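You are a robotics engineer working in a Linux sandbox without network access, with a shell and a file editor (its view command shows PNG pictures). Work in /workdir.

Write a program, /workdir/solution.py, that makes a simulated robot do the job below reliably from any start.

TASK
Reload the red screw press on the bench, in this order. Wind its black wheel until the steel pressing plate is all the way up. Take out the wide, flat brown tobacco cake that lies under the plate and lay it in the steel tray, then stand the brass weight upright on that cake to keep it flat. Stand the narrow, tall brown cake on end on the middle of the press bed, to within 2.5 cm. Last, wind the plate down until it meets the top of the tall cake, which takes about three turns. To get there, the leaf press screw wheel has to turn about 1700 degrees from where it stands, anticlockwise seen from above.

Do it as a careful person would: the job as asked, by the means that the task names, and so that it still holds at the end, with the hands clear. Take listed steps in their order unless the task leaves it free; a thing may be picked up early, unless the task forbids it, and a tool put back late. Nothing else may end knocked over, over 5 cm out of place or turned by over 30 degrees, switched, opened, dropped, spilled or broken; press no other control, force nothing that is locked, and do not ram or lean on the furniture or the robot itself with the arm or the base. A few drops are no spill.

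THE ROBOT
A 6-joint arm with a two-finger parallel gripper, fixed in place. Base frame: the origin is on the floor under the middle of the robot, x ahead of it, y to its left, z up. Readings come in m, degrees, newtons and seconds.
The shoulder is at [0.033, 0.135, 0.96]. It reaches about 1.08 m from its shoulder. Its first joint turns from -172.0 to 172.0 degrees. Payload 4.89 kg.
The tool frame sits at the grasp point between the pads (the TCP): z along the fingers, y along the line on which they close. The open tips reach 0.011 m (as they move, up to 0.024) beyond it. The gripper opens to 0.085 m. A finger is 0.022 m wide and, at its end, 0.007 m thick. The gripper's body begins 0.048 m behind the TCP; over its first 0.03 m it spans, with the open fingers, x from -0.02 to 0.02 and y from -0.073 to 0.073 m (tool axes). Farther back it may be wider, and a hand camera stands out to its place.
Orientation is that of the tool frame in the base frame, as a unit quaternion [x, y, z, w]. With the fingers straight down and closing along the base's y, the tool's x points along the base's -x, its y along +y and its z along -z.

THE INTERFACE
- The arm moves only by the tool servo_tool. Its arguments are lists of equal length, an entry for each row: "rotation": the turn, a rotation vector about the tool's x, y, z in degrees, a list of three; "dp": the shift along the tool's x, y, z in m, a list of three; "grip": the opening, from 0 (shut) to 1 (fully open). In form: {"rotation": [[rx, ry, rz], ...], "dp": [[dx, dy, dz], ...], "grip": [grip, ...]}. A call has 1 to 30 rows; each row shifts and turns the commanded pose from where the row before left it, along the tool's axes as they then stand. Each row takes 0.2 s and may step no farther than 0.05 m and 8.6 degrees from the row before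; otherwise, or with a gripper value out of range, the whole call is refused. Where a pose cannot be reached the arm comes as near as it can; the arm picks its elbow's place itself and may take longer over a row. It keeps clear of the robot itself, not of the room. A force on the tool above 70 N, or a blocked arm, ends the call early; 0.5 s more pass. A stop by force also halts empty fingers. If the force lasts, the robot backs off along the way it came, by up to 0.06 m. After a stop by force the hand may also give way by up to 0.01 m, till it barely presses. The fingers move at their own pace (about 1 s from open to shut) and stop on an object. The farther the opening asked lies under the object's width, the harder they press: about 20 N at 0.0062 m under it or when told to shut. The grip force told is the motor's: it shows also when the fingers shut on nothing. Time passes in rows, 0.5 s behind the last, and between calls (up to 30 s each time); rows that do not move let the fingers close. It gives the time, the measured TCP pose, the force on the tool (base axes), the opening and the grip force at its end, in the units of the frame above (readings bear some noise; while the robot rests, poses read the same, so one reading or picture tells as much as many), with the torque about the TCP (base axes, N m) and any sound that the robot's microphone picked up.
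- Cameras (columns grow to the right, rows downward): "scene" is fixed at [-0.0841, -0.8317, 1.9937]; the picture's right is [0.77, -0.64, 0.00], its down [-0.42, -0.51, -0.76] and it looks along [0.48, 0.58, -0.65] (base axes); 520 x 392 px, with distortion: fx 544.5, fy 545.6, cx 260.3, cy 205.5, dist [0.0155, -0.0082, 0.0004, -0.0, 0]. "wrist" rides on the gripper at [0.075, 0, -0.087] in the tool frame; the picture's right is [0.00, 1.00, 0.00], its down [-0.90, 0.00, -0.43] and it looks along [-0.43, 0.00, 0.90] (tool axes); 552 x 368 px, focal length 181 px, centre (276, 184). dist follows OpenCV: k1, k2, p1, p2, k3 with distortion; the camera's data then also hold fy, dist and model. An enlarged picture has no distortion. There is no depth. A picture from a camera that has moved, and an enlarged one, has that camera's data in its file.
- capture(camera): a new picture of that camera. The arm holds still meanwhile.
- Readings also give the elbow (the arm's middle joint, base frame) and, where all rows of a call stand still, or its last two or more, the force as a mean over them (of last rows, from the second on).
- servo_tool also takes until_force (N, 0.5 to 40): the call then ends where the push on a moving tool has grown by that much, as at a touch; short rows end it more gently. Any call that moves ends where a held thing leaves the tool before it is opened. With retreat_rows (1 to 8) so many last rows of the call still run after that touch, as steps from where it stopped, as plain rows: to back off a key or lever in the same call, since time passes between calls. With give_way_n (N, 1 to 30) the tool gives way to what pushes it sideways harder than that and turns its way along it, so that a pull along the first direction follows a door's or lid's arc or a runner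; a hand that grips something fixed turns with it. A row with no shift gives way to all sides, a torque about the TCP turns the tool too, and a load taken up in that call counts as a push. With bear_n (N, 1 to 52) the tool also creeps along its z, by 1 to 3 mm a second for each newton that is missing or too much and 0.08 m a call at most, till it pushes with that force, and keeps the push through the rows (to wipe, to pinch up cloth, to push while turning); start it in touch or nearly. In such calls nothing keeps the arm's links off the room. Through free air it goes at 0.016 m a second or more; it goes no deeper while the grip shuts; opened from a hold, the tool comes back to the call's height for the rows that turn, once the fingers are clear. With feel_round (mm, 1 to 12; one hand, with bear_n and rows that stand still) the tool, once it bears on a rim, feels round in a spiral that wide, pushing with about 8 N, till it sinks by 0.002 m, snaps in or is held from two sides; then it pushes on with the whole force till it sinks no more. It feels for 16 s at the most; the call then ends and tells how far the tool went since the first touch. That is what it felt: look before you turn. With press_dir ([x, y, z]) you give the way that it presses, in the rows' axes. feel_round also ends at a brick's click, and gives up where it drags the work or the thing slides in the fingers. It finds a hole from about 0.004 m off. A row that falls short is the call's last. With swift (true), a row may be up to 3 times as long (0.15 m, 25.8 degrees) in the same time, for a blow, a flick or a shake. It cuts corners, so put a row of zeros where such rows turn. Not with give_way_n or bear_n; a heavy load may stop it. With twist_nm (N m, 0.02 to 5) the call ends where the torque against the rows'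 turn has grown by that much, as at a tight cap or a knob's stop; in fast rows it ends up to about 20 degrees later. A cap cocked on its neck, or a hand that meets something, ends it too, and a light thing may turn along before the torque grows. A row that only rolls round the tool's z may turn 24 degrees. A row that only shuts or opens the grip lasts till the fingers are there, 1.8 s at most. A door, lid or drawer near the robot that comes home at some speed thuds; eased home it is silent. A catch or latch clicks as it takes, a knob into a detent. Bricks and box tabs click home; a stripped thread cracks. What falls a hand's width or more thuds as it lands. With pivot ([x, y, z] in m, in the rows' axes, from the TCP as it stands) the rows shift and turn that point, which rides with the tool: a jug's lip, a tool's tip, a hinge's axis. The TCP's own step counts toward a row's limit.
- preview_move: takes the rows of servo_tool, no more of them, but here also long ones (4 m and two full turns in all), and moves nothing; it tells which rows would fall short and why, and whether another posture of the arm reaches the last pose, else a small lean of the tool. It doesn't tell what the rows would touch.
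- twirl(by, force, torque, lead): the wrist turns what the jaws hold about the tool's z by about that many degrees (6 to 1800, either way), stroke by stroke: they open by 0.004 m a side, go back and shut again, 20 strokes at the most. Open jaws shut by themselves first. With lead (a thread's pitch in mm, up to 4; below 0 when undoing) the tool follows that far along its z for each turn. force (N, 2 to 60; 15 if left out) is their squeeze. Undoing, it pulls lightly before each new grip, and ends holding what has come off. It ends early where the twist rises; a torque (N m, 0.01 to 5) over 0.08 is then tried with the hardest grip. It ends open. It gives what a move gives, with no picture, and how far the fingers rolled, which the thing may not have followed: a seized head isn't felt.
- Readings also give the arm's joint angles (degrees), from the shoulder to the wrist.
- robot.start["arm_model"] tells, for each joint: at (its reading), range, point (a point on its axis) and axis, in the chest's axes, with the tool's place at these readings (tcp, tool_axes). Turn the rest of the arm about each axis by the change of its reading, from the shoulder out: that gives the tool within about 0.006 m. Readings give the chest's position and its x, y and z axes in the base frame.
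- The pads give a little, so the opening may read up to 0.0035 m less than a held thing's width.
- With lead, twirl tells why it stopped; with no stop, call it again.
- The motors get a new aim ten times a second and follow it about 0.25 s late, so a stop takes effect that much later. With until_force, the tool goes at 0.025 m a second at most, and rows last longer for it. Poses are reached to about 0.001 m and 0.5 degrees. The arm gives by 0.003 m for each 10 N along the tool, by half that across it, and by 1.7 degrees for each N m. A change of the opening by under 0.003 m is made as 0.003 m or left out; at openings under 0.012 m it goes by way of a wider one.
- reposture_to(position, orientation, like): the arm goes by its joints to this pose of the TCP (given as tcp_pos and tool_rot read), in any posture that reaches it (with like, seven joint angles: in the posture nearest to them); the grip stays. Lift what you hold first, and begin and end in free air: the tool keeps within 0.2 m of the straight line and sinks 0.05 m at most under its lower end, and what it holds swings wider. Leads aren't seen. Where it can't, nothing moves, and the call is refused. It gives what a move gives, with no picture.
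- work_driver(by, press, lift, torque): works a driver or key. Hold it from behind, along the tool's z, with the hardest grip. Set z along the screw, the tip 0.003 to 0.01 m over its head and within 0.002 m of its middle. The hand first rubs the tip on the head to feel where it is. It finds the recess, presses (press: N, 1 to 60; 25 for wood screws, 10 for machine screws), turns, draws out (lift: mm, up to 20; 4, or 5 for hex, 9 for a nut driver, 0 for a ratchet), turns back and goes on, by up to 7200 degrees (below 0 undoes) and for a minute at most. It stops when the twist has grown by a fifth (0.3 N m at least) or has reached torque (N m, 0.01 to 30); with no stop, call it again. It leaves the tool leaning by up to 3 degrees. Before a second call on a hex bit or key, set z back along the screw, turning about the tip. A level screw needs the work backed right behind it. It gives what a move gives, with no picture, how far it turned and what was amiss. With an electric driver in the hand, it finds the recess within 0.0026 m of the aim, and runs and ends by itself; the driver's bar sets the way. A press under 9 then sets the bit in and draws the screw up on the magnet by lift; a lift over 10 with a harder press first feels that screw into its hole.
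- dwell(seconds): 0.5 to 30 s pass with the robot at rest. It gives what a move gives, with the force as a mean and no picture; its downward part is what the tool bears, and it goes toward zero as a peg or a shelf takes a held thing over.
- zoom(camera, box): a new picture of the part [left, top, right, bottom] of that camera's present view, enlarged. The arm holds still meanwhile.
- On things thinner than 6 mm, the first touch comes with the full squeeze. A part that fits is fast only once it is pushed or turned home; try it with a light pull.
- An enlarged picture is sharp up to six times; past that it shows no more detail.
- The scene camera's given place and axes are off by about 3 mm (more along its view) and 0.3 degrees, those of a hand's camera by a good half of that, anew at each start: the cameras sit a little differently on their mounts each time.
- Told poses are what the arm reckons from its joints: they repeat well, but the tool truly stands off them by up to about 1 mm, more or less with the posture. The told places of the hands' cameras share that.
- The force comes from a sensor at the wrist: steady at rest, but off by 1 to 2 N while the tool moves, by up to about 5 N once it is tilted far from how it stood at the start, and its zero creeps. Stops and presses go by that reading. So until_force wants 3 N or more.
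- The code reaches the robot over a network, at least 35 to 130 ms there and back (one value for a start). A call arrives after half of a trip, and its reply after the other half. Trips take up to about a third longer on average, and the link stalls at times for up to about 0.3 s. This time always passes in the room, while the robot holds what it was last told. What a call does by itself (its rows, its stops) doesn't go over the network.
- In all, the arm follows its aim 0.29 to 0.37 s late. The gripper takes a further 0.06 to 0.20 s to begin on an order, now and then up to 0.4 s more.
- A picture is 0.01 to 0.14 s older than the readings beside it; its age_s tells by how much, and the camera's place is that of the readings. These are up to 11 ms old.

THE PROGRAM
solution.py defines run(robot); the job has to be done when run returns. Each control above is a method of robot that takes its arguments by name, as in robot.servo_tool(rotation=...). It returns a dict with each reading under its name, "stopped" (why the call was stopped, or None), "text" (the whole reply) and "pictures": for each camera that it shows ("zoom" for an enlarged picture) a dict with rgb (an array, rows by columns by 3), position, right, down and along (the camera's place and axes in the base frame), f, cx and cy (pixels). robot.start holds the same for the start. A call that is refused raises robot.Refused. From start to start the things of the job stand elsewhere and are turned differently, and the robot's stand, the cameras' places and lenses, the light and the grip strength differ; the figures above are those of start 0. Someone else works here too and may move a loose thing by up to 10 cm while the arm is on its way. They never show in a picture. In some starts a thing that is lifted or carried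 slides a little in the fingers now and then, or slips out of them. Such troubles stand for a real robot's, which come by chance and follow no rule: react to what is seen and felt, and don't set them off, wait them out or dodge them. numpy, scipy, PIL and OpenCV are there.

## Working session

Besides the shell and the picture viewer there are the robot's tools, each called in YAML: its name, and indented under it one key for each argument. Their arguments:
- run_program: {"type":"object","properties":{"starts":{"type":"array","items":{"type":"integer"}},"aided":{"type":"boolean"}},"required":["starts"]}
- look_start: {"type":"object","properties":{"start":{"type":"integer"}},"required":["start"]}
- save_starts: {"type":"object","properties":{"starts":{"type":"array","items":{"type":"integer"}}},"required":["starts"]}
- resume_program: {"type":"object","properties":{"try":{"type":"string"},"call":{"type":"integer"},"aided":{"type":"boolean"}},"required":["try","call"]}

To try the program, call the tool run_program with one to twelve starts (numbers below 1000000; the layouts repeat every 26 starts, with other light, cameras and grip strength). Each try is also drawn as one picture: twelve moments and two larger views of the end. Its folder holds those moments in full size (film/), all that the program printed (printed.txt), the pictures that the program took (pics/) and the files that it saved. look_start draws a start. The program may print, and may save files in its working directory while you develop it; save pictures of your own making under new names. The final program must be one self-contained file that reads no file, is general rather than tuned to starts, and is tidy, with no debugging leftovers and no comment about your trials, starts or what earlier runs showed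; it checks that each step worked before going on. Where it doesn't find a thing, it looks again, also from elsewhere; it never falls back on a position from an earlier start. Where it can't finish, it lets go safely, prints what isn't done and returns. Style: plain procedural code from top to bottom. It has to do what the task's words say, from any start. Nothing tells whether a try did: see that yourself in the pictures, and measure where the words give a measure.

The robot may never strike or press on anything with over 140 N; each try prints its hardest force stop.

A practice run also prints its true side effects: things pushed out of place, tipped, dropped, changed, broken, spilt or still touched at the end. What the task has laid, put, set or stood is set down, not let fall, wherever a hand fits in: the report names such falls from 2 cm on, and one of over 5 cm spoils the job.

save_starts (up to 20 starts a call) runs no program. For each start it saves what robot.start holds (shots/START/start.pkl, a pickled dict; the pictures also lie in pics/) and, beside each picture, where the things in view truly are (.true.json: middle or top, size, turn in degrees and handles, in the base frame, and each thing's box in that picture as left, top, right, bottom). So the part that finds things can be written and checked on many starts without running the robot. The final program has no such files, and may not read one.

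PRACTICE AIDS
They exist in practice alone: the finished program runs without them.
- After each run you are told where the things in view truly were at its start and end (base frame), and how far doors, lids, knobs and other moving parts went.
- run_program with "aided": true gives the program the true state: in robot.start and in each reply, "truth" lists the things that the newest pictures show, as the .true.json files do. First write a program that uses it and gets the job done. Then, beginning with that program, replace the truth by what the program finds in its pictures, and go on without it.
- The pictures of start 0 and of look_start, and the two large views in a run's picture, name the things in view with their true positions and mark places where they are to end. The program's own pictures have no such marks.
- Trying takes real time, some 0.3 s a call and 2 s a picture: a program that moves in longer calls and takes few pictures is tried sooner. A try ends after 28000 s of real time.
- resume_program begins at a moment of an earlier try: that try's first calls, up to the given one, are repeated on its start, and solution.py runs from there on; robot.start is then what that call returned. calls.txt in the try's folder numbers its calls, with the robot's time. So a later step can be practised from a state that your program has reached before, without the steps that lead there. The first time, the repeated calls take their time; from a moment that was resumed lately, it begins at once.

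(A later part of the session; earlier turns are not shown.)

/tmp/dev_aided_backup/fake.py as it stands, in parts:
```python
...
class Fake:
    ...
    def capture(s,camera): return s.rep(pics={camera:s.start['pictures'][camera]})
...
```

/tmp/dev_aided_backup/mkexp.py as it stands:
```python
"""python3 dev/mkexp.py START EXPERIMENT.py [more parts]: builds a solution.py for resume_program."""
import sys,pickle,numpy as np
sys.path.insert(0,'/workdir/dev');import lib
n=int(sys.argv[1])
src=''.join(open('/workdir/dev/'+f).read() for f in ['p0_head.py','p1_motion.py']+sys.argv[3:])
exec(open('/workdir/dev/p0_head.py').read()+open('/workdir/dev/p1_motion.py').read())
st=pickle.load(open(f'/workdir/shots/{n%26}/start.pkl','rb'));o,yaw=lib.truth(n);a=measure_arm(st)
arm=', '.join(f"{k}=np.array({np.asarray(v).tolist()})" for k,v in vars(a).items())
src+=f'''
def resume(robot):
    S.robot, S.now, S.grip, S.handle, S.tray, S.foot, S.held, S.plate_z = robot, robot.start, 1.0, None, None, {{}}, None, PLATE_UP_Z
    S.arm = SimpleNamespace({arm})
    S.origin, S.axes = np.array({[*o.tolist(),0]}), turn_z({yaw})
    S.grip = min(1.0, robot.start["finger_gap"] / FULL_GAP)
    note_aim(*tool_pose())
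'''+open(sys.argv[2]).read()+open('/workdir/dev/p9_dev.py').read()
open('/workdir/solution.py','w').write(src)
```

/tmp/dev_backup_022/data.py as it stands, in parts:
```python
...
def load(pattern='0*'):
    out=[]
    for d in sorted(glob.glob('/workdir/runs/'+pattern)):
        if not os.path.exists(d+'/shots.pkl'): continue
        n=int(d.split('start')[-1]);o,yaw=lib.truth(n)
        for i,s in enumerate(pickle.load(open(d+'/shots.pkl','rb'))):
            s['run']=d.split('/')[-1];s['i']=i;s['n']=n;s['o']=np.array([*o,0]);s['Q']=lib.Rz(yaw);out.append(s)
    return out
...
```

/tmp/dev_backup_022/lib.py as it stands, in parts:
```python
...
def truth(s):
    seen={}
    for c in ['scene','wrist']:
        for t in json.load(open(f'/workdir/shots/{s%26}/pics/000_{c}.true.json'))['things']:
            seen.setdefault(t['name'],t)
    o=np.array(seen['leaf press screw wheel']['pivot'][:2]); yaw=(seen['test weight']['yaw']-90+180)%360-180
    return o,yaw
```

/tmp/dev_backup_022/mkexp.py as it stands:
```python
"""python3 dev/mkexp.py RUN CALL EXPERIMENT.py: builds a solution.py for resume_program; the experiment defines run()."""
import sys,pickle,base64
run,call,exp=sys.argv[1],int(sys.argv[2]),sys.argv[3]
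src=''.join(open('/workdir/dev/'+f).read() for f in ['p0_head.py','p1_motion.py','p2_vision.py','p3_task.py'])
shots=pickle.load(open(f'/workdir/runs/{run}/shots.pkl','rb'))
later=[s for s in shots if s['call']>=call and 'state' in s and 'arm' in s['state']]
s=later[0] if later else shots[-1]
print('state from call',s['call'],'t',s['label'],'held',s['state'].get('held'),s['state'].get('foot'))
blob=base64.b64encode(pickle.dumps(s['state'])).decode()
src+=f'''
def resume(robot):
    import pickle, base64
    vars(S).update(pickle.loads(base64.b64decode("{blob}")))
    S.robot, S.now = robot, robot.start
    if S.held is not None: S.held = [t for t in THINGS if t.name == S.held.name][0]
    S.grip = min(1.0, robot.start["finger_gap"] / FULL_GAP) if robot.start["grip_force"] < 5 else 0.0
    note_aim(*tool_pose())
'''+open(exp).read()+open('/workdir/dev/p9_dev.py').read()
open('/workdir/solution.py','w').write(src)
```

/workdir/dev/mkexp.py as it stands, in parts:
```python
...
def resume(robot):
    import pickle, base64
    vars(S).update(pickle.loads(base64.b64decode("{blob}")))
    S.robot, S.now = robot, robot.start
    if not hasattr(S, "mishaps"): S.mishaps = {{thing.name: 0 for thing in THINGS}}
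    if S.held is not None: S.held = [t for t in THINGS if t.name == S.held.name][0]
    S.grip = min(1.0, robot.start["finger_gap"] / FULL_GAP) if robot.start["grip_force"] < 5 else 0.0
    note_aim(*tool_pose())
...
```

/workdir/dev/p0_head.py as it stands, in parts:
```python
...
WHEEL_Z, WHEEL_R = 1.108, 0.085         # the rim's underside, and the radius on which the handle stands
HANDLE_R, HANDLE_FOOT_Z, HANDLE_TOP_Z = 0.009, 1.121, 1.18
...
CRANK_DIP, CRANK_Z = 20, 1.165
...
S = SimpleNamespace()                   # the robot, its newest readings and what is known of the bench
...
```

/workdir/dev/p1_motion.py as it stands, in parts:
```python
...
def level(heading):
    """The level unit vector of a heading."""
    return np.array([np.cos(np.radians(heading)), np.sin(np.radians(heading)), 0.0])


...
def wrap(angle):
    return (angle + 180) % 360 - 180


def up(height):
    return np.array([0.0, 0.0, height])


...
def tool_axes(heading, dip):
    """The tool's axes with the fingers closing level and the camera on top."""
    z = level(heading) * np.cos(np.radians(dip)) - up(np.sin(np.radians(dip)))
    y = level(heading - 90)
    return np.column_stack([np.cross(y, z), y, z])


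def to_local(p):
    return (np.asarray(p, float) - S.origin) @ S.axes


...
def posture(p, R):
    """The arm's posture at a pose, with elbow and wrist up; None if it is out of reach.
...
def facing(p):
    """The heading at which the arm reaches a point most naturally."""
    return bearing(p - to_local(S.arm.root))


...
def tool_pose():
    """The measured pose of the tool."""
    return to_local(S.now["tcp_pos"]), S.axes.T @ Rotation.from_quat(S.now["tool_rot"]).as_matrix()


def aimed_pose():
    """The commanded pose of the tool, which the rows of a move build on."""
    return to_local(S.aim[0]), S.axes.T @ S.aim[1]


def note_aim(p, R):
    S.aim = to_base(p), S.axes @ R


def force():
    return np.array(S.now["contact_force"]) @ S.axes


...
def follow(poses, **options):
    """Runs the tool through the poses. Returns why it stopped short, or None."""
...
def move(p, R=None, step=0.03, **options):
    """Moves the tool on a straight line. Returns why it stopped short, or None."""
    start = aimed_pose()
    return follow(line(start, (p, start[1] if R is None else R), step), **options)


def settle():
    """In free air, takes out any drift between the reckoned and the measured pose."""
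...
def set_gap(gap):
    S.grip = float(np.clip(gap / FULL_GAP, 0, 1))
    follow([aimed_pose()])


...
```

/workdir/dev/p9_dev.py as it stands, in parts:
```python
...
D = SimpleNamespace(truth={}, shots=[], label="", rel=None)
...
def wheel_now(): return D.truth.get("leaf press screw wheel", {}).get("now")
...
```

```bash
cd /workdir && cat > dev/t_mast2.py <<'EOF'
import pickle, numpy as np
src=''.join(open('/workdir/dev/'+f).read() for f in ['p0_head.py','p1_motion.py'])
exec(src)
np.set_printoptions(precision=3, suppress=True, linewidth=200)
shots=pickle.load(open('/workdir/runs/027_start75/shots.pkl','rb'))
vars(S).update([s for s in shots if s['call']>=82][0]['state'])
data,o,A=pickle.load(open('/workdir/runs/030_start75/mast.pkl','rb'))
root=to_local(S.arm.root)
ok=[];bad=[]
for reach,z,dip,aside,off,way,j1s,k,txt in data:
    if k is None or k<3: continue
    def sph(j):
        b=j-off; f=posture(np.r_[(root + reach * level(b))[:2], z], tool_axes(b + aside, dip))
        if f is None: return None
        return np.c_[f[1][:,:3]@S.axes.T+S.origin,f[1][:,3]]
    a,b=sph(j1s[k-1]),sph(j1s[k])
    if a is None or b is None: continue
    ok.append(a);bad.append(b)
ok=np.array(ok);bad=np.array(bad);print(len(ok))
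def dist(sp,x):
    d1=np.linalg.norm(sp[...,:2]-x[:2],axis=-1)-x[2]
    d2=np.linalg.norm(sp[...,:3]-x[3:6],axis=-1)-x[6]
    return (np.minimum(d1,d2)-sp[...,3]).min(axis=1)
def cost(x): return (np.maximum(-dist(ok,x),0)**2).sum()+(np.maximum(dist(bad,x),0)**2).sum()
from scipy.optimize import minimize
rng=np.random.default_rng(0);res=[]
for t in range(20):
    x=np.array([-0.2,-0.2,0.04,-0.15,-0.2,1.5,0.1])+rng.normal(size=7)*[.05,.05,.01,.05,.05,.08,.02]
    r=minimize(cost,x,method='Nelder-Mead',options=dict(maxfev=1500));res.append((r.fun,r.x))
for f,x in sorted(res,key=lambda r:r[0])[:4]: print(f,x,dist(ok,x).min(),dist(bad,x).max(), np.percentile(dist(bad,x),[50,90,97]))
# posts only
def dist1(sp,x): return (np.linalg.norm(sp[...,:2]-x[:2],axis=-1)-x[2]-sp[...,3]).min(axis=1)
r=minimize(lambda x:(np.maximum(-dist1(ok,x),0)**2).sum()+30*(np.maximum(dist1(bad,x),0)**2).sum(),[-0.2,-0.2,0.05],method='Nelder-Mead');x=r.x
print(x,np.percentile(dist1(ok,x),[0,10,50]),np.percentile(dist1(bad,x),[50,90,100]))
EOF
python3 dev/t_mast2.py; cat dev/fake.py; python3 - <<'EOF'
import json,glob,numpy as np
for n in range(26):
    for f in glob.glob(f'/workdir/shots/{n}/**/*scene*.true.json',recursive=True):
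        t=json.load(open(f)); t=t if isinstance(t,list) else t.get('things',t)
        w=[x for x in t if 'bed' in x['name'] or 'platen' in x['name']]
        if w:
            c=w[0].get('centre',w[0].get('top')); print(n, np.round(c,2), w[0].get('yaw'), 'bearing %.0f'%np.degrees(np.arctan2(c[1],c[0]-0.06)))
        else: print(n,None)
EOF
```

```text
249
0.0072464338790209195 [-0.044 -0.141  0.005 -0.185 -0.207  1.381  0.107] -0.016582139590621534 0.032366431634496706 [-0.007  0.005  0.014]
0.008292670104054416 [-0.051 -0.145  0.01  -0.147 -0.193  1.342  0.062] -0.014541509984895777 0.03197286483843283 [-0.007  0.008  0.015]
0.00881978725935706 [-0.086 -0.163  0.033 -0.102 -0.202  1.545  0.1  ] -0.011958283000457662 0.02005622068139047 [-0.005  0.009  0.015]
0.008847395102515641 [-0.087 -0.163  0.033 -0.116 -0.186  1.522  0.102] -0.015198079823683097 0.020250062251814846 [-0.006  0.01   0.015]
[-0.077 -0.166  0.038] [-0.027 -0.021 -0.01 ] [-0.016 -0.003  0.024]
"""Plans the handling with ideal sight and a stand-in robot, with the things moved about."""
exec(open('/workdir/dev/env2.py').read())
LOG=[]
def log(*a): LOG.append(' '.join(map(str,a)))
def wheel_now(): return None
class Refused(Exception): pass
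class W: pass
def support(name,xy):
    if name=='weight' and np.linalg.norm(xy-W.foot['flat cake'][:2])<.03: return W.foot['flat cake'][2]+.024
    if np.all(np.abs(xy)<[.09,.15]): return .85
    if np.all(np.abs(xy-W.tray[:2])<[.1,.07]): return .824
    return .82
def valid(t,xy,z):
    if z==.85:
        return np.all(np.abs(xy)<[.09-.008,.15-t.radius]) and all(np.linalg.norm(xy-[0,y])>t.radius+.013 for y in(-.128,.128))
    p=np.array([[*xy,.83]])
    if box_distance(p,BASE)[0]<t.radius or xy[0]<-.33+t.radius or any(box_distance(p,b)[0]<t.radius for b in FURNITURE[1:]): return False
    o=np.abs(xy-W.tray[:2])-[.1,.07]
    if corner_distance(o[0],o[1])<t.radius: return False
    return all(np.linalg.norm(xy-W.foot[u.name][:2])>t.radius+u.radius+.002 for u in THINGS if u is not t)
class Fake:
    Refused=Refused
    def __init__(s): s.gap=.085;s.held=None;s.n=0;s.room=1
    def rep(s,stop=None):
        return dict(time_s=0,tcp_pos=to_base(s.p).tolist(),tool_rot=Rotation.from_matrix(S.axes@s.R).as_quat().tolist(),contact_force=[0,0,0],finger_gap=s.gap,grip_force=0,stopped=stop,text='')
    def servo_tool(s,dp,rotation,grip,until_force=None):
        assert 1<=len(dp)<=30;s.n+=1
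        for d,r,g in zip(dp,rotation,grip):
            assert np.linalg.norm(d)<=.05 and np.linalg.norm(r)<=8.6 and 0<=g<=1
            s.p=s.p+s.R@d;s.R=s.R@Rotation.from_rotvec(r,degrees=True).as_matrix()
            if g>0: s.held=None;s.gap=g*.085
            elif s.held is None:
                s.gap=0
                for t in THINGS:
                    if np.linalg.norm((W.foot[t.name]-s.p)[:2])<.015: s.held=t;s.gap=2*t.radius-.001;s.rel=(W.foot[t.name]-s.p)@s.R
            if s.held:
                f=W.foot[s.held.name]=s.p+s.R@s.rel;pen=support(s.held.name,f[:2])-f[2]
                if pen>1e-5 and until_force: s.p[2]+=pen;f[2]+=pen;return s.rep("changed by as much; on the row's line")
            if posture(s.p,s.R) is None: W.notes.append('unreachable %s'%s.p)
        for t in THINGS:
            if t.name in W.moves and np.linalg.norm(s.p-W.foot[t.name])<.125 and S.target is t:
                for k in range(50):
                    f=W.foot[t.name];xy=f[:2]+W.moves[t.name]*level(W.rng.uniform(0,360))[:2]
                    if valid(t,xy,f[2]): W.foot[t.name]=np.r_[xy,f[2]];W.notes.append('%s->%s'%(t.name,xy.round(3)));break
                del W.moves[t.name]
        return s.rep()
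def look(around=None,size=.1): return None
def visible(f):
    p,R=tool_pose();c=((f-p)@R-OFF)@CAM
    return c[2]>0 and abs(c[0]/c[2])<1.4 and abs(c[1]/c[2])<.95
def sight(view,thing,near=up(0),within=1.0):
    f=W.foot[thing.name];ok=visible(f) and np.linalg.norm((f-near)[:2])<within
    if ok: S.foot[thing.name]=np.r_[f[:2],ground(thing,f[:2])]
    return ok
def sight_tray(view): S.tray=W.tray.copy();return True
_pick=pick
def pick(t,g): S.target=t;return _pick(t,g)
def drag_forward():
    W.notes.append('DRAG');W.foot['flat cake'][0]=-.014;look_from(FRONT)
_st=start(0);_w=_st['pictures']['wrist'];_Rt=Rotation.from_quat(_st['tool_rot']).as_matrix();CAM=_Rt.T@np.column_stack([_w['right'],_w['down'],_w['along']]);OFF=(_w['position']-_st['tcp_pos'])@_Rt
def trial(n,seed,dist):
    LOG.clear();o,yaw=lib.truth(n);S.origin=np.array([*o,0]);S.axes=turn_z(yaw);S.arm=measure_arm(start(n))
    W.rng=np.random.default_rng(seed);W.notes=[];W.tray=np.array([-.03,-.27,0])
    W.foot={'flat cake':up(.85),'tall cake':np.array([-.22,.02,.82]),'weight':np.array([-.23,-.13,.82])}
    W.moves={THINGS[seed%3].name:dist} if dist else {}
    S.robot=r=Fake();S.grip,S.held,S.tray,S.foot,S.bench_yellow,S.plate_z,S.target=1.,None,W.tray.copy(),{k:v.copy() for k,v in W.foot.items()},0,PLATE_UP_Z,None
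    r.p,r.R=np.array(FRONT[0]),tool_axes(0,18);S.now=r.rep();note_aim(r.p,r.R)
    try:
        unload_flat_cake();place_weight();load_tall_cake();look_from(FRONT)
        for a,h in ((0,1.25),): hd=facing(up(1));travel(up(h)-.2*level(hd),tool_axes(hd,20))
        look_from(FRONT);check_tray();res='ok'
    except GiveUp as e: res='GIVEUP '+str(e)
    return res,r.n,W.notes
def job(a):
    res=trial(*a);w=[l for l in LOG if l.startswith('travel')]
    return a,res,w,LOG[-3:]
if __name__=='__main__':
    from multiprocessing import Pool
    dist=float(sys.argv[1]);k=int(sys.argv[2]);L=[0,1,2,3,4,5,8,9,11,15,17]
    bad=0;N=0
    with Pool(2) as P:
        for a,res,w,tail in P.imap(job,[(n,s+100*n*3,dist) for n in L for s in range(k)]):
            N+=1;bad+=res[0]!='ok'
            if res[0]!='ok' or not dist or any('unreach' in x for x in res[2]): print(a,res,w,tail if res[0]!='ok' else '',flush=True)
    print(bad,'of',N)
0 None
1 None
2 None
3 [0.73 0.33 0.85] -90.0 bearing 26
4 None
5 [0.32 0.71 0.85] -45.0 bearing 70
6 None
7 None
8 None
9 None
10 None
11 None
12 None
13 None
14 None
15 [0.39 0.64 0.85] -45.0 bearing 63
16 [ 0.68 -0.28  0.85] -135.0 bearing -25
17 None
18 [0.83 0.23 0.85] -90.0 bearing 17
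19 [0.32 0.71 0.85] -45.0 bearing 70
20 [0.73 0.33 0.85] -90.0 bearing 26
21 None
22 None
23 [ 0.28 -0.78  0.85] 180.0 bearing -74
24 None
25 [0.32 0.71 0.85] -45.0 bearing 70
```

```bash
cd /workdir && cat runs/027_start70/log.txt | cut -c1-250; head -30 runs/027_start70/calls.txt; grep -h -B3 -A4 "STOP" runs/027_start61/log.txt | cut -c1-250
```

```text
[0.0] STEP wind the plate up
[0.0] sightings [(array([0.8482, 0.2078, 0.5784]), np.float64(0.8125)), (array([ 0.8216,  0.2305, -0.7562]), np.float64(0.6484375))]
[11.7] lookout [-0.0154  0.0217 -0.4976] 0.71875
[11.7] press [ 1.1288  1.4796 -0.0943] 0.83
[16.6]   tray [-0.027 -0.273 -0.02 ] 1.00 0.86 True
[16.6]   miss flat cake [-0.004 -0.001  0.85 ]
[16.6]   seen tall cake [-0.221  0.019  0.82 ] [ 1.    1.   -0.08  0.23] err [3.1 0.2 0. ]
[16.6]   seen weight [-0.23  -0.132  0.82 ] [ 1.    1.   -0.48  0.48] err [ 3.9 -1.6  0. ]
[20.1]   plate 0.8814999999999982 err 1.5
[20.1] press [-1.0094  2.5783 -0.3062] 0.82
[22.7]   handle 8.967226969640032 err -1.0
[32.9] turn 80.0 wheel 1610.1 Ft 2.3 Fr 1.8 False 0.0176 35.0
   call 16 servo_tool STOP stopped in row 7: the held thing left the tool; the commanded pose is now the measured one [2.7, -3.7, 0.6]
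[34.7] turn 130.2 wheel 1555.4 Ft 1.5 Fr -5.1 True 0.0141 36.3
[35.9] turn 130.2 wheel 1555.6 Ft -0.2 Fr -2.7 True 0.0141 36.1
[36.9] turn 131.8 wheel 1556.5 Ft 7.7 Fr -46.0 False 0.0141 36.9
[37.8] turn 133.2 wheel 1556.4 Ft 12.7 Fr -48.3 False 0.0141 36.5
[43.4] released 1556.3
[47.3]   plate 0.8864999999999976 err 2.9
[47.3] press [-0.1646 -1.0496  0.0257] 0.81
Stopped: the plate stands 36 mm from where it should stop. Not done: wind the plate up, lay the flat cake in the tray, stand the weight on it, stand the tall cake on the bed, wind the plate down, check the tray.
1 7.0 s servo_tool
2 10.8 s reposture_to
3 11.7 s servo_tool
4 11.7 s zoom
5 14.1 s zoom
6 16.6 s servo_tool
7 16.7 s zoom
8 20.1 s servo_tool
9 20.2 s zoom
10 22.7 s servo_tool
11 22.8 s zoom
12 25.6 s servo_tool
13 28.7 s servo_tool
14 30.8 s servo_tool
15 32.9 s servo_tool
16 34.7 s servo_tool
17 35.9 s servo_tool
18 36.9 s servo_tool
19 37.8 s servo_tool
20 40.1 s servo_tool
21 41.6 s servo_tool
22 42.5 s servo_tool
23 43.4 s servo_tool
24 45.5 s servo_tool
25 46.4 s servo_tool
26 47.3 s servo_tool
27 47.4 s zoom
28 48.5 s servo_toolgrep: runs/027_start61/log.txt: No such file or directory
```

```bash
cd /workdir && for f in runs/027_start*/log.txt; do echo $f $(grep -E "handle" $f | awk '{print "herr", $NF}') ; grep " turn " $f | awk '{t=$3; w=$5; if (NR==1) {w0=1700}; printf "%s/%s/%s ", t, w, $11} END {print ""}' | cut -c1-420; done
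```

```text
runs/027_start34/log.txt herr -0.6 herr 1.2
80.0/1617.7/0.0173 240.0/1466.4/0.0176 540.0/1163.8/0.0176 840.0/857.7/0.0173 1140.0/558.2/0.0173 1440.0/260.0/0.0173 1490.0/208.9/0.0173 1535.0/160.5/0.0173 1563.5/132.4/0.0173 1565.0/132.0/0.0173 1566.5/131.0/0.0173 1568.0/129.7/0.0176 1569.5/127.8/0.0176 1614.5/85.1/0.0176 1659.5/41.9/0.0176 1703.5/-0.0/0.0176 1705.0/-0.0/0.0176 1706.5/-0.0/0.0176 80.0/80.9/0.0176 240.0/236.7/0.0176 540.0/540.6/0.0176 840.0/841.1/
runs/027_start48/log.txt herr -0.4 herr 1.2
80.0/1621.7/0.017 240.0/1461.5/0.0177 540.0/1160.6/0.0177 840.0/859.6/0.0177 1140.0/561.8/0.017 1440.0/260.8/0.017 1530.0/170.4/0.017 1575.0/125.3/0.0177 1620.0/81.2/0.0177 1665.0/35.9/0.0177 1701.5/-0.0/0.0177 1703.0/-0.0/0.0177 1704.5/-0.0/0.0177 80.0/77.2/0.0177 240.0/238.3/0.017 540.0/538.3/0.0177 840.0/837.0/0.0177 1010.0/1008.4/0.017 1055.0/1053.8/0.017 1100.0/1097.6/0.0177 1100.0/1098.4/0.0177 1101.5/1098.6/0.
runs/027_start53/log.txt herr -1.6 herr 2.6
80.0/1623.5/0.0177 240.0/1463.1/0.0177 540.0/1162.7/0.0177 840.0/862.0/0.0177 1140.0/563.9/0.0171 1440.0/263.4/0.0171 1470.0/233.2/0.0171 1515.0/188.3/0.0171 1560.0/142.9/0.0177 1605.0/98.0/0.0177 1650.0/52.7/0.0177 1695.0/7.8/0.0177 1702.8/-0.0/0.0177 1704.3/-0.0/0.0177 1705.8/-0.0/0.0177 80.0/76.2/0.0177 240.0/236.8/0.0171 540.0/538.0/0.0177 840.0/836.5/0.0177 1090.0/1088.2/0.0177 1100.0/1098.4/0.0177 1101.5/1098.4
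runs/027_start60/log.txt herr -0.8 herr 1.4
80.0/1619.5/0.0173 240.0/1464.3/0.0177 540.0/1163.3/0.0177 840.0/859.5/0.0173 1140.0/560.1/0.0173 1440.0/261.4/0.0173 1490.0/210.0/0.0173 1535.0/164.9/0.0177 1580.0/121.5/0.0177 1625.0/79.0/0.0177 1670.0/33.6/0.0177 1703.0/-0.0/0.0177 1704.5/-0.0/0.0177 1706.0/-0.0/0.0177 80.0/78.3/0.0177 240.0/236.0/0.0173 540.0/538.8/0.0177 840.0/838.4/0.0177 1070.0/1067.2/0.0177 1099.7/1098.3/0.0177 1101.2/1098.3/0.0177 1102.7/109
runs/027_start65/log.txt herr -0.8 herr 1.3
80.0/1623.0/0.0177 240.0/1460.6/0.0177 540.0/1160.9/0.0177 840.0/861.4/0.0177 1140.0/563.3/0.0177 1440.0/262.8/0.0172 1550.0/152.3/0.0177 1595.0/105.9/0.0177 1640.0/60.2/0.0177 1685.0/14.8/0.0177 1700.3/-0.0/0.0177 1701.8/-0.0/0.0177 1703.3/-0.0/0.0177 80.0/76.1/0.018 240.0/238.2/0.0172 540.0/536.8/0.0177 840.0/835.7/0.0177 1010.0/1007.9/0.0172 1055.0/1054.4/0.0172 1097.2/1097.0/0.0177 1098.7/1097.4/0.0177 1100.2/109
runs/027_start66/log.txt herr -1.6 herr 2.6
80.0/1619.4/0.0173 240.0/1465.7/0.0177 540.0/1166.6/0.0177 840.0/861.6/0.0177 1140.0/559.6/0.0173 1440.0/261.4/0.0173 1470.0/231.0/0.0173 1515.0/185.0/0.0177 1558.5/142.2/0.0177 1560.0/141.8/0.0177 1561.5/141.1/0.0177 1563.0/139.6/0.0177 1564.5/138.6/0.0177 1609.5/93.5/0.0177 1654.5/49.4/0.0177 1699.5/3.7/0.0173 1705.5/-0.0/0.0173 1707.0/-0.0/0.0173 1708.5/-0.0/0.0173 80.0/77.7/0.0177 240.0/236.7/0.0173 540.0/537.7/0
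runs/027_start67/log.txt herr 0.1 herr 1.6
80.0/1623.1/0.0176 240.0/1460.5/0.0176 540.0/1160.2/0.0176 840.0/860.8/0.0176 1140.0/563.1/0.0172 1440.0/262.3/0.0172 1490.0/212.2/0.0172 1535.0/167.1/0.0176 1580.0/120.7/0.0176 1625.0/76.3/0.0176 1670.0/30.4/0.0176 1700.5/-0.0/0.0176 1702.0/-0.0/0.0176 1703.5/-0.0/0.0176 80.0/75.2/0.0176 240.0/238.1/0.0172 540.0/535.9/0.0172 840.0/835.2/0.0176 1050.0/1048.4/0.0172 1095.0/1092.3/0.0176 1100.0/1098.4/0.0176 1101.5/109
runs/027_start69/log.txt herr 0.5 herr -0.6
80.0/1620.7/0.0177 240.0/1461.5/0.0177 540.0/1161.3/0.0177 840.0/860.1/0.0177 1140.0/561.7/0.0177 1440.0/261.3/0.017 1550.0/150.4/0.0177 1595.0/105.5/0.0177 1640.0/61.2/0.0177 1685.0/16.3/0.0177 1700.3/-0.0/0.0177 1701.8/-0.0/0.0177 1703.3/-0.0/0.0177 80.0/79.3/0.0177 240.0/239.0/0.017 540.0/540.2/0.0177 840.0/839.3/0.0177 990.0/988.2/0.017 1035.0/1033.5/0.0177 1080.0/1078.9/0.0177 1098.5/1098.1/0.0177 1100.0/1098.3/
runs/027_start70/log.txt herr -1.0
80.0/1610.1/0.0176 130.2/1555.4/0.0141 130.2/1555.6/0.0141 131.8/1556.5/0.0141 133.2/1556.4/0.0141 
runs/027_start71/log.txt herr -0.2 herr 1.6
80.0/1621.4/0.0173 240.0/1463.3/0.0176 540.0/1162.6/0.0176 840.0/860.7/0.0176 1140.0/561.3/0.0173 1440.0/262.0/0.0176 1490.0/211.3/0.0173 1535.0/166.0/0.0173 1580.0/121.6/0.0176 1625.0/77.7/0.0176 1670.0/33.6/0.0176 1702.5/0.0/0.0176 1704.0/-0.0/0.0176 1705.5/-0.0/0.0176 80.0/78.3/0.0176 240.0/236.2/0.0173 540.0/538.8/0.0176 840.0/838.0/0.0176 1070.0/1066.7/0.0176 1099.7/1098.4/0.0176 1101.2/1098.5/0.0176 1102.7/1099
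runs/027_start75/log.txt herr -0.1
80.0/1619.2/0.0175 240.0/1462.5/0.0175 540.0/1161.7/0.0175 840.0/859.7/0.0175 1140.0/559.6/0.0172 1440.0/260.0/0.0172 1510.0/189.2/0.0172 1555.0/144.3/0.0175 1600.0/101.4/0.0175 1645.0/57.6/0.0175 1690.0/12.5/0.0175 1702.5/0.3/0.0175 1704.0/-0.0/0.0175 1705.5/-0.0/0.0175 1707.0/-0.0/0.0175 
runs/027_start77/log.txt herr 1.0 herr 1.2
80.0/1620.7/0.0173 240.0/1461.6/0.0175 540.0/1160.7/0.0175 840.0/859.4/0.0175 1140.0/560.7/0.0173 1440.0/260.7/0.0173 1490.0/210.7/0.0173 1535.0/165.5/0.0173 1580.0/120.9/0.0175 1625.0/76.4/0.0175 1670.0/31.8/0.0175 1700.3/-0.0/0.0175 1701.8/-0.0/0.0175 1703.3/-0.0/0.0175 80.0/78.6/0.0175 240.0/236.3/0.0173 540.0/540.2/0.0173 840.0/839.3/0.0175 1070.0/1067.4/0.0175 1099.0/1098.5/0.0175 1100.5/1098.4/0.0175 1102.0/109
```

```bash
cd /workdir && cat > dev/x11.py <<'EOF'

def run(robot):
    resume(robot)
    heading = facing(up(1)); R = tool_axes(heading, CRANK_DIP)
    def spot(at):
        roll = HANDLE_R * np.cos(np.radians(at - heading)) - 0.002
        return up(CRANK_Z) + WHEEL_R * level(at) + roll * level(heading)
    angle = 8.967
    note_aim(spot(angle), R)
    print("heading", heading, "err", tool_pose()[0] - spot(angle), force(), S.now["finger_gap"], wheel_now())
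    w = D.truth["leaf press screw wheel"]; print(w)
    for n in ("leaf press platen", "leaf press bed"):
        if n in D.truth: print(n, to_local(D.truth[n].get("centre", D.truth[n].get("top"))))
    for k in range(12):
        angle += 11.43
        st = follow([(spot(angle), R)])
        F = force()
        print("%.1f" % angle, "lead %.1f" % wrap(1710 - wheel_now() - angle), "Ft %.1f Fr %.1f Fz %.1f" % (-F @ level(angle + 90), F @ level(angle), F[2]), S.now["finger_gap"], st, np.array(S.now["ft_torque"]) @ S.axes)
        if k in (0, 6): S.robot.capture(camera="wrist")
EOF
python3 dev/mkexp.py 027_start70 14 dev/x11.py
```

```text
state from call 27 t 0.0 held None {'tall cake': array([-0.22064906,  0.01934499,  0.82      ]), 'weight': array([-0.2297796 , -0.13243079,  0.82      ])}
```

resume_program:
  try: "027_start70"
  call: 14
  aided: true

```text
start 70: the program ran to its end; ended at 42 s after 14 calls; force stops 0; side effects: leafpress screw is still touched; picture: runs/031_start70/film.png
truly, at the start (base frame, m): leaf press screw wheel middle [0.839, 0.232, 1.119], turned to 1700.0 degrees (shut 0.0, open 2240.0); pressed tobacco cake middle [0.83, 0.23, 0.862], turned 90.0 degrees; parts tray top [0.8, -0.04, 0.824], turned -180.0 degrees; test weight middle [0.6, 0.1, 0.851], turned 90.0 degrees; pressed tobacco cake middle [0.61, 0.25, 0.842], turned 90.0 degrees; leaf press bed top [0.83, 0.23, 0.85], turned -90.0 degrees
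truly, at the end (base frame, m): leaf press screw wheel middle [0.821, 0.234, 1.119], turned to 1553.0 degrees (shut 0.0, open 2240.0); pressed tobacco cake middle [0.83, 0.23, 0.862], turned 90.0 degrees; parts tray top [0.8, -0.04, 0.824], turned -180.0 degrees; test weight middle [0.6, 0.1, 0.851], turned 90.0 degrees; pressed tobacco cake middle [0.61, 0.25, 0.842], turned 90.0 degrees; leaf press bed top [0.83, 0.23, 0.85], turned -90.0 degrees; leaf press platen middle [0.83, 0.23, 0.901], slid to 0.0388 (shut 0.0, open 0.056); tied leaf stack middle [0.59, 0.47, 0.832], turned -96.0 degrees
truly, parts that move: leaf press screw wheel turns from 0 (shut) to 2240 (open) degrees: 1700 at the start, 1553 to 1700 on the way, 1553 at the end; leaf press platen slides from 0 (shut) to 56 (open) mm: 42.5 at the start, 38.8 to 42.5 on the way, 38.8 at the end; gloves drawer slides from 0 (shut) to 348 (open) mm: 0 at the start, 0 to 0 on the way, 0 at the end
```

```bash
cd /workdir && cat runs/031_start70/log.txt | cut -c1-400; ls runs/031_start70/pics
```

```text
heading 17.13196262140478 err [ 0.0001  0.0006 -0.0003] [-2.0888 -2.0117  0.9   ] 0.0173 1699.7
{'name': 'leaf press screw wheel', 'centre': [0.839, 0.232, 1.119], 'handles': [[0.914, 0.246, 1.154]], 'moves': 'turns', 'axis': [0.0, 0.0, -1.0], 'pivot': [0.83, 0.23, 1.096], 'now': 1699.7, 'shut_open': [0.0, 2240.0]}
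leaf press platen [-0.0027 -0.0034  0.897 ]
leaf press bed [-0.0027 -0.0034  0.85  ]
20.4 lead -0.3 Ft 6.6 Fr 1.8 Fz 1.5 0.0189 None [0.1097 0.0606 0.61  ]
31.8 lead -0.2 Ft 6.4 Fr 4.7 Fz 2.0 0.0198 None [0.0998 0.0306 0.63  ]
43.3 lead 1.6 Ft 5.0 Fr 9.9 Fz 2.5 0.0211 None [ 0.1101 -0.0194  0.53  ]
54.7 lead 4.2 Ft 3.6 Fr 12.7 Fz 2.4 0.0221 None [0.09   0.0005 0.37  ]
66.1 lead 6.9 Ft 1.3 Fr 10.3 Fz 0.6 0.0205 None [ 0.1304 -0.0693  0.21  ]
77.5 lead 9.7 Ft 0.5 Fr 6.1 Fz 1.0 0.0176 None [0.2197 0.0612 0.16  ]
89.0 lead 11.9 Ft 1.5 Fr -0.4 Fz 0.6 0.0163 None [ 0.1704 -0.0691  0.31  ]
100.4 lead 13.4 Ft 4.4 Fr -9.9 Fz 0.2 0.0144 None [-0.0186 -0.2501  0.64  ]
111.8 lead 13.0 Ft 6.7 Fr -17.6 Fz 1.0 0.0144 None [ 0.1104 -0.0794  0.88  ]
123.3 lead 12.8 Ft 8.9 Fr -23.6 Fz 2.5 0.0141 None [-0.0106  0.0999  0.93  ]
134.7 lead 11.9 Ft 11.4 Fr -36.7 Fz 1.9 0.0141 None [ 0.181 -0.179  1.15 ]
146.1 lead 10.9 Ft 13.5 Fr -48.9 Fz 3.6 0.0141 None [ 0.0906 -0.1095  1.23  ]
022_wrist.json
022_wrist.png
030_wrist.json
030_wrist.png
```

```bash
cd /workdir && cat > dev/x11.py <<'EOF'

def run(robot):
    resume(robot)
    heading = facing(up(1)); R = tool_axes(heading, CRANK_DIP)
    true = np.array([-0.0027, -0.0034, 0])
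    way = 1
    for back, amp in ((0.007, 1), (0.007, 0.5)):
        for ex, ey in ((0.0027, 0.0034), (0.003, -0.004), (-0.004, -0.003), (-0.003, 0.004)):
            def spot(at):
                roll = amp * HANDLE_R * np.cos(np.radians(at - heading)) - back
                return true + [ex, ey, 0] + up(CRANK_Z) + WHEEL_R * level(at) + roll * level(heading)
            angle = (1710 - wheel_now())
            move(spot(angle) - 0.06 * R[:, 2], R); settle()
            move(spot(angle), step=0.012, until_force=10)
            set_gap(0)
            out = []
            for k in range(10):
                st = follow([(spot(angle + way * 12 * j), R) for j in (1, 2, 3)]); angle += way * 36
                F = force()
                out.append("%.0f/%.0f/%.1f" % (way * wrap(1710 - wheel_now() - angle), F @ level(angle), 1000 * S.now["finger_gap"]) + ("!" if st else ""))
                if st or abs(S.now["finger_gap"] - 0.0175) > 0.003: break
            print(back, amp, ex, ey, "way", way, "from %.0f" % wrap(angle - heading - way * 36 * (k + 1)), " ".join(out))
            set_gap(0.05)
            move(aimed_pose()[0] - 0.06 * R[:, 2])
            if wheel_now() < 500: way = -1
EOF
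python3 dev/mkexp.py 027_start70 12 dev/x11.py
```

```text
state from call 27 t 0.0 held None {'tall cake': array([-0.22064906,  0.01934499,  0.82      ]), 'weight': array([-0.2297796 , -0.13243079,  0.82      ])}
```

resume_program:
  try: "027_start70"
  call: 12
  aided: true

```text
start 70: the program ran to its end; ended at 199 s after 120 calls; force stops 0; side effects: none; picture: runs/032_start70/film.png
truly, at the start (base frame, m): leaf press screw wheel middle [0.839, 0.232, 1.119], turned to 1700.0 degrees (shut 0.0, open 2240.0); pressed tobacco cake middle [0.83, 0.23, 0.862], turned 90.0 degrees; parts tray top [0.8, -0.04, 0.824], turned -180.0 degrees; test weight middle [0.6, 0.1, 0.851], turned 90.0 degrees; pressed tobacco cake middle [0.61, 0.25, 0.842], turned 90.0 degrees; leaf press bed top [0.83, 0.23, 0.85], turned -90.0 degrees
truly, at the end (base frame, m): leaf press screw wheel middle [0.839, 0.232, 1.119], turned to 1701.8 degrees (shut 0.0, open 2240.0); pressed tobacco cake middle [0.83, 0.23, 0.862], turned 90.0 degrees; parts tray top [0.8, -0.04, 0.824], turned -180.0 degrees; test weight middle [0.6, 0.1, 0.851], turned 90.0 degrees; pressed tobacco cake middle [0.61, 0.25, 0.842], turned 90.0 degrees; leaf press bed top [0.83, 0.23, 0.85], turned -90.0 degrees; leaf press platen middle [0.83, 0.23, 0.897], slid to 0.0425 (shut 0.0, open 0.056); parts tray middle [0.8, -0.04, 0.835], turned -180.0 degrees
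truly, parts that move: leaf press screw wheel turns from 0 (shut) to 2240 (open) degrees: 1700 at the start, 266.3 to 1701.8 on the way, 1701.8 at the end; leaf press platen slides from 0 (shut) to 56 (open) mm: 42.5 at the start, 6.7 to 42.5 on the way, 42.5 at the end; gloves drawer slides from 0 (shut) to 348 (open) mm: 0 at the start, 0 to 0 on the way, 0 at the end
```

```bash
cd /workdir && cat runs/032_start70/log.txt | cut -c1-400
```

```text
0.007 1 0.0027 0.0034 way 1 from -7 -1/-2/17.3 0/-5/17.3 -0/-7/17.3 -1/-10/17.6 -3/-3/17.6 -4/2/17.6 -4/4/17.6 -3/6/17.3 -2/5/17.3 -1/2/17.3
0.007 1 0.003 -0.004 way 1 from -8 -6/2/17.3 -5/5/17.6 -3/12/17.6 -1/13/17.6 1/5/17.6 1/1/17.6 2/-5/17.6 2/-13/17.6 0/-24/17.6 -4/-21/17.6
0.007 1 -0.004 -0.003 way 1 from -12 -4/-1/17.6 -4/1/17.6 -2/3/17.6 -0/2/17.6 -1/-5/17.9 -0/5/17.9 -0/1/17.9 0/-3/17.6 -0/-10/17.6 -2/-10/17.6
0.007 1 -0.003 0.004 way 1 from -15 2/-1/17.3 3/-7/17.3 3/-13/17.6 0/-19/17.6 -4/-19/17.6 -6/1/17.6 -6/7/17.6 -4/12/17.6 -3/14/17.6 0/5/17.6
0.007 0.5 0.0027 0.0034 way -1 from -14 -4/-1/17.3 -4/4/17.6 -4/13/17.6 -2/14/17.6 -0/4/17.6 -0/-2/17.6 -2/-6/17.6 -3/-4/17.3 -4/7/17.3 -3/0/17.3
0.007 0.5 0.003 -0.004 way -1 from -11 2/-5/17.3 4/-10/17.3 2/-18/17.3 -2/-17/17.3 -5/-1/17.6 -5/2/17.6 -6/8/17.6 -6/18/17.3 -0/20/17.3 2/0/17.3
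0.007 0.5 -0.004 -0.003 way -1 from -13 -0/-2/17.6 -0/-4/17.6 -2/-6/17.6 -3/-1/17.6 -4/2/17.6 -4/1/17.6 -5/3/17.6 -5/11/17.3 -2/16/17.3 0/1/17.6
0.007 0.5 -0.003 0.004 way -1 from -13 -5/3/17.6 -5/9/17.6 -4/19/17.6 0/14/17.6 1/2/17.6 2/-4/17.6 1/-10/17.6 -2/-13/17.6 -4/-6/17.3 -4/3/17.3
```

View /workdir/runs/031_start70/pics/022_wrist.png

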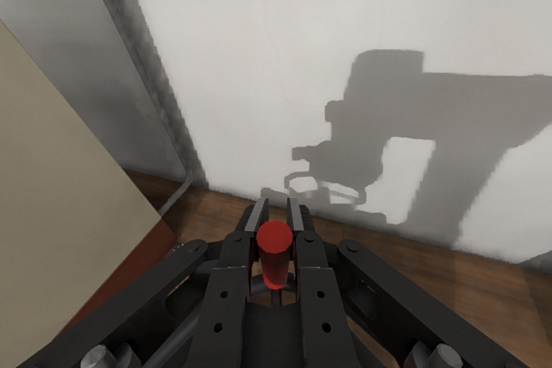

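```bash
cd /workdir && grep -h "  plate" runs/0{17,22,27}_start*/log.txt | python3 -c "
import sys,numpy as np
r=[(float(l.split()[2]),float(l.split()[-1])) for l in sys.stdin if 'err' in l]
r=np.array(r)
for lo,hi in((0.87,0.889),(0.889,0.905),(0.915,0.94)):
    e=r[(r[:,0]>lo)&(r[:,0]<hi),1]; print(lo,len(e),e.mean().round(2),e.std().round(2),e.min(),e.max())
"; grep -h "  press\| press \[" runs/0{17,22,27}_start*/log.txt | awk '{print $NF}' | sort -n | head -5
```

```text
0.87 33 1.38 0.93 -1.0 3.0
0.889 27 1.78 0.72 0.4 3.3
0.915 58 1.77 0.81 -0.0 3.0
0.78
0.78
0.79
0.79
0.79
```

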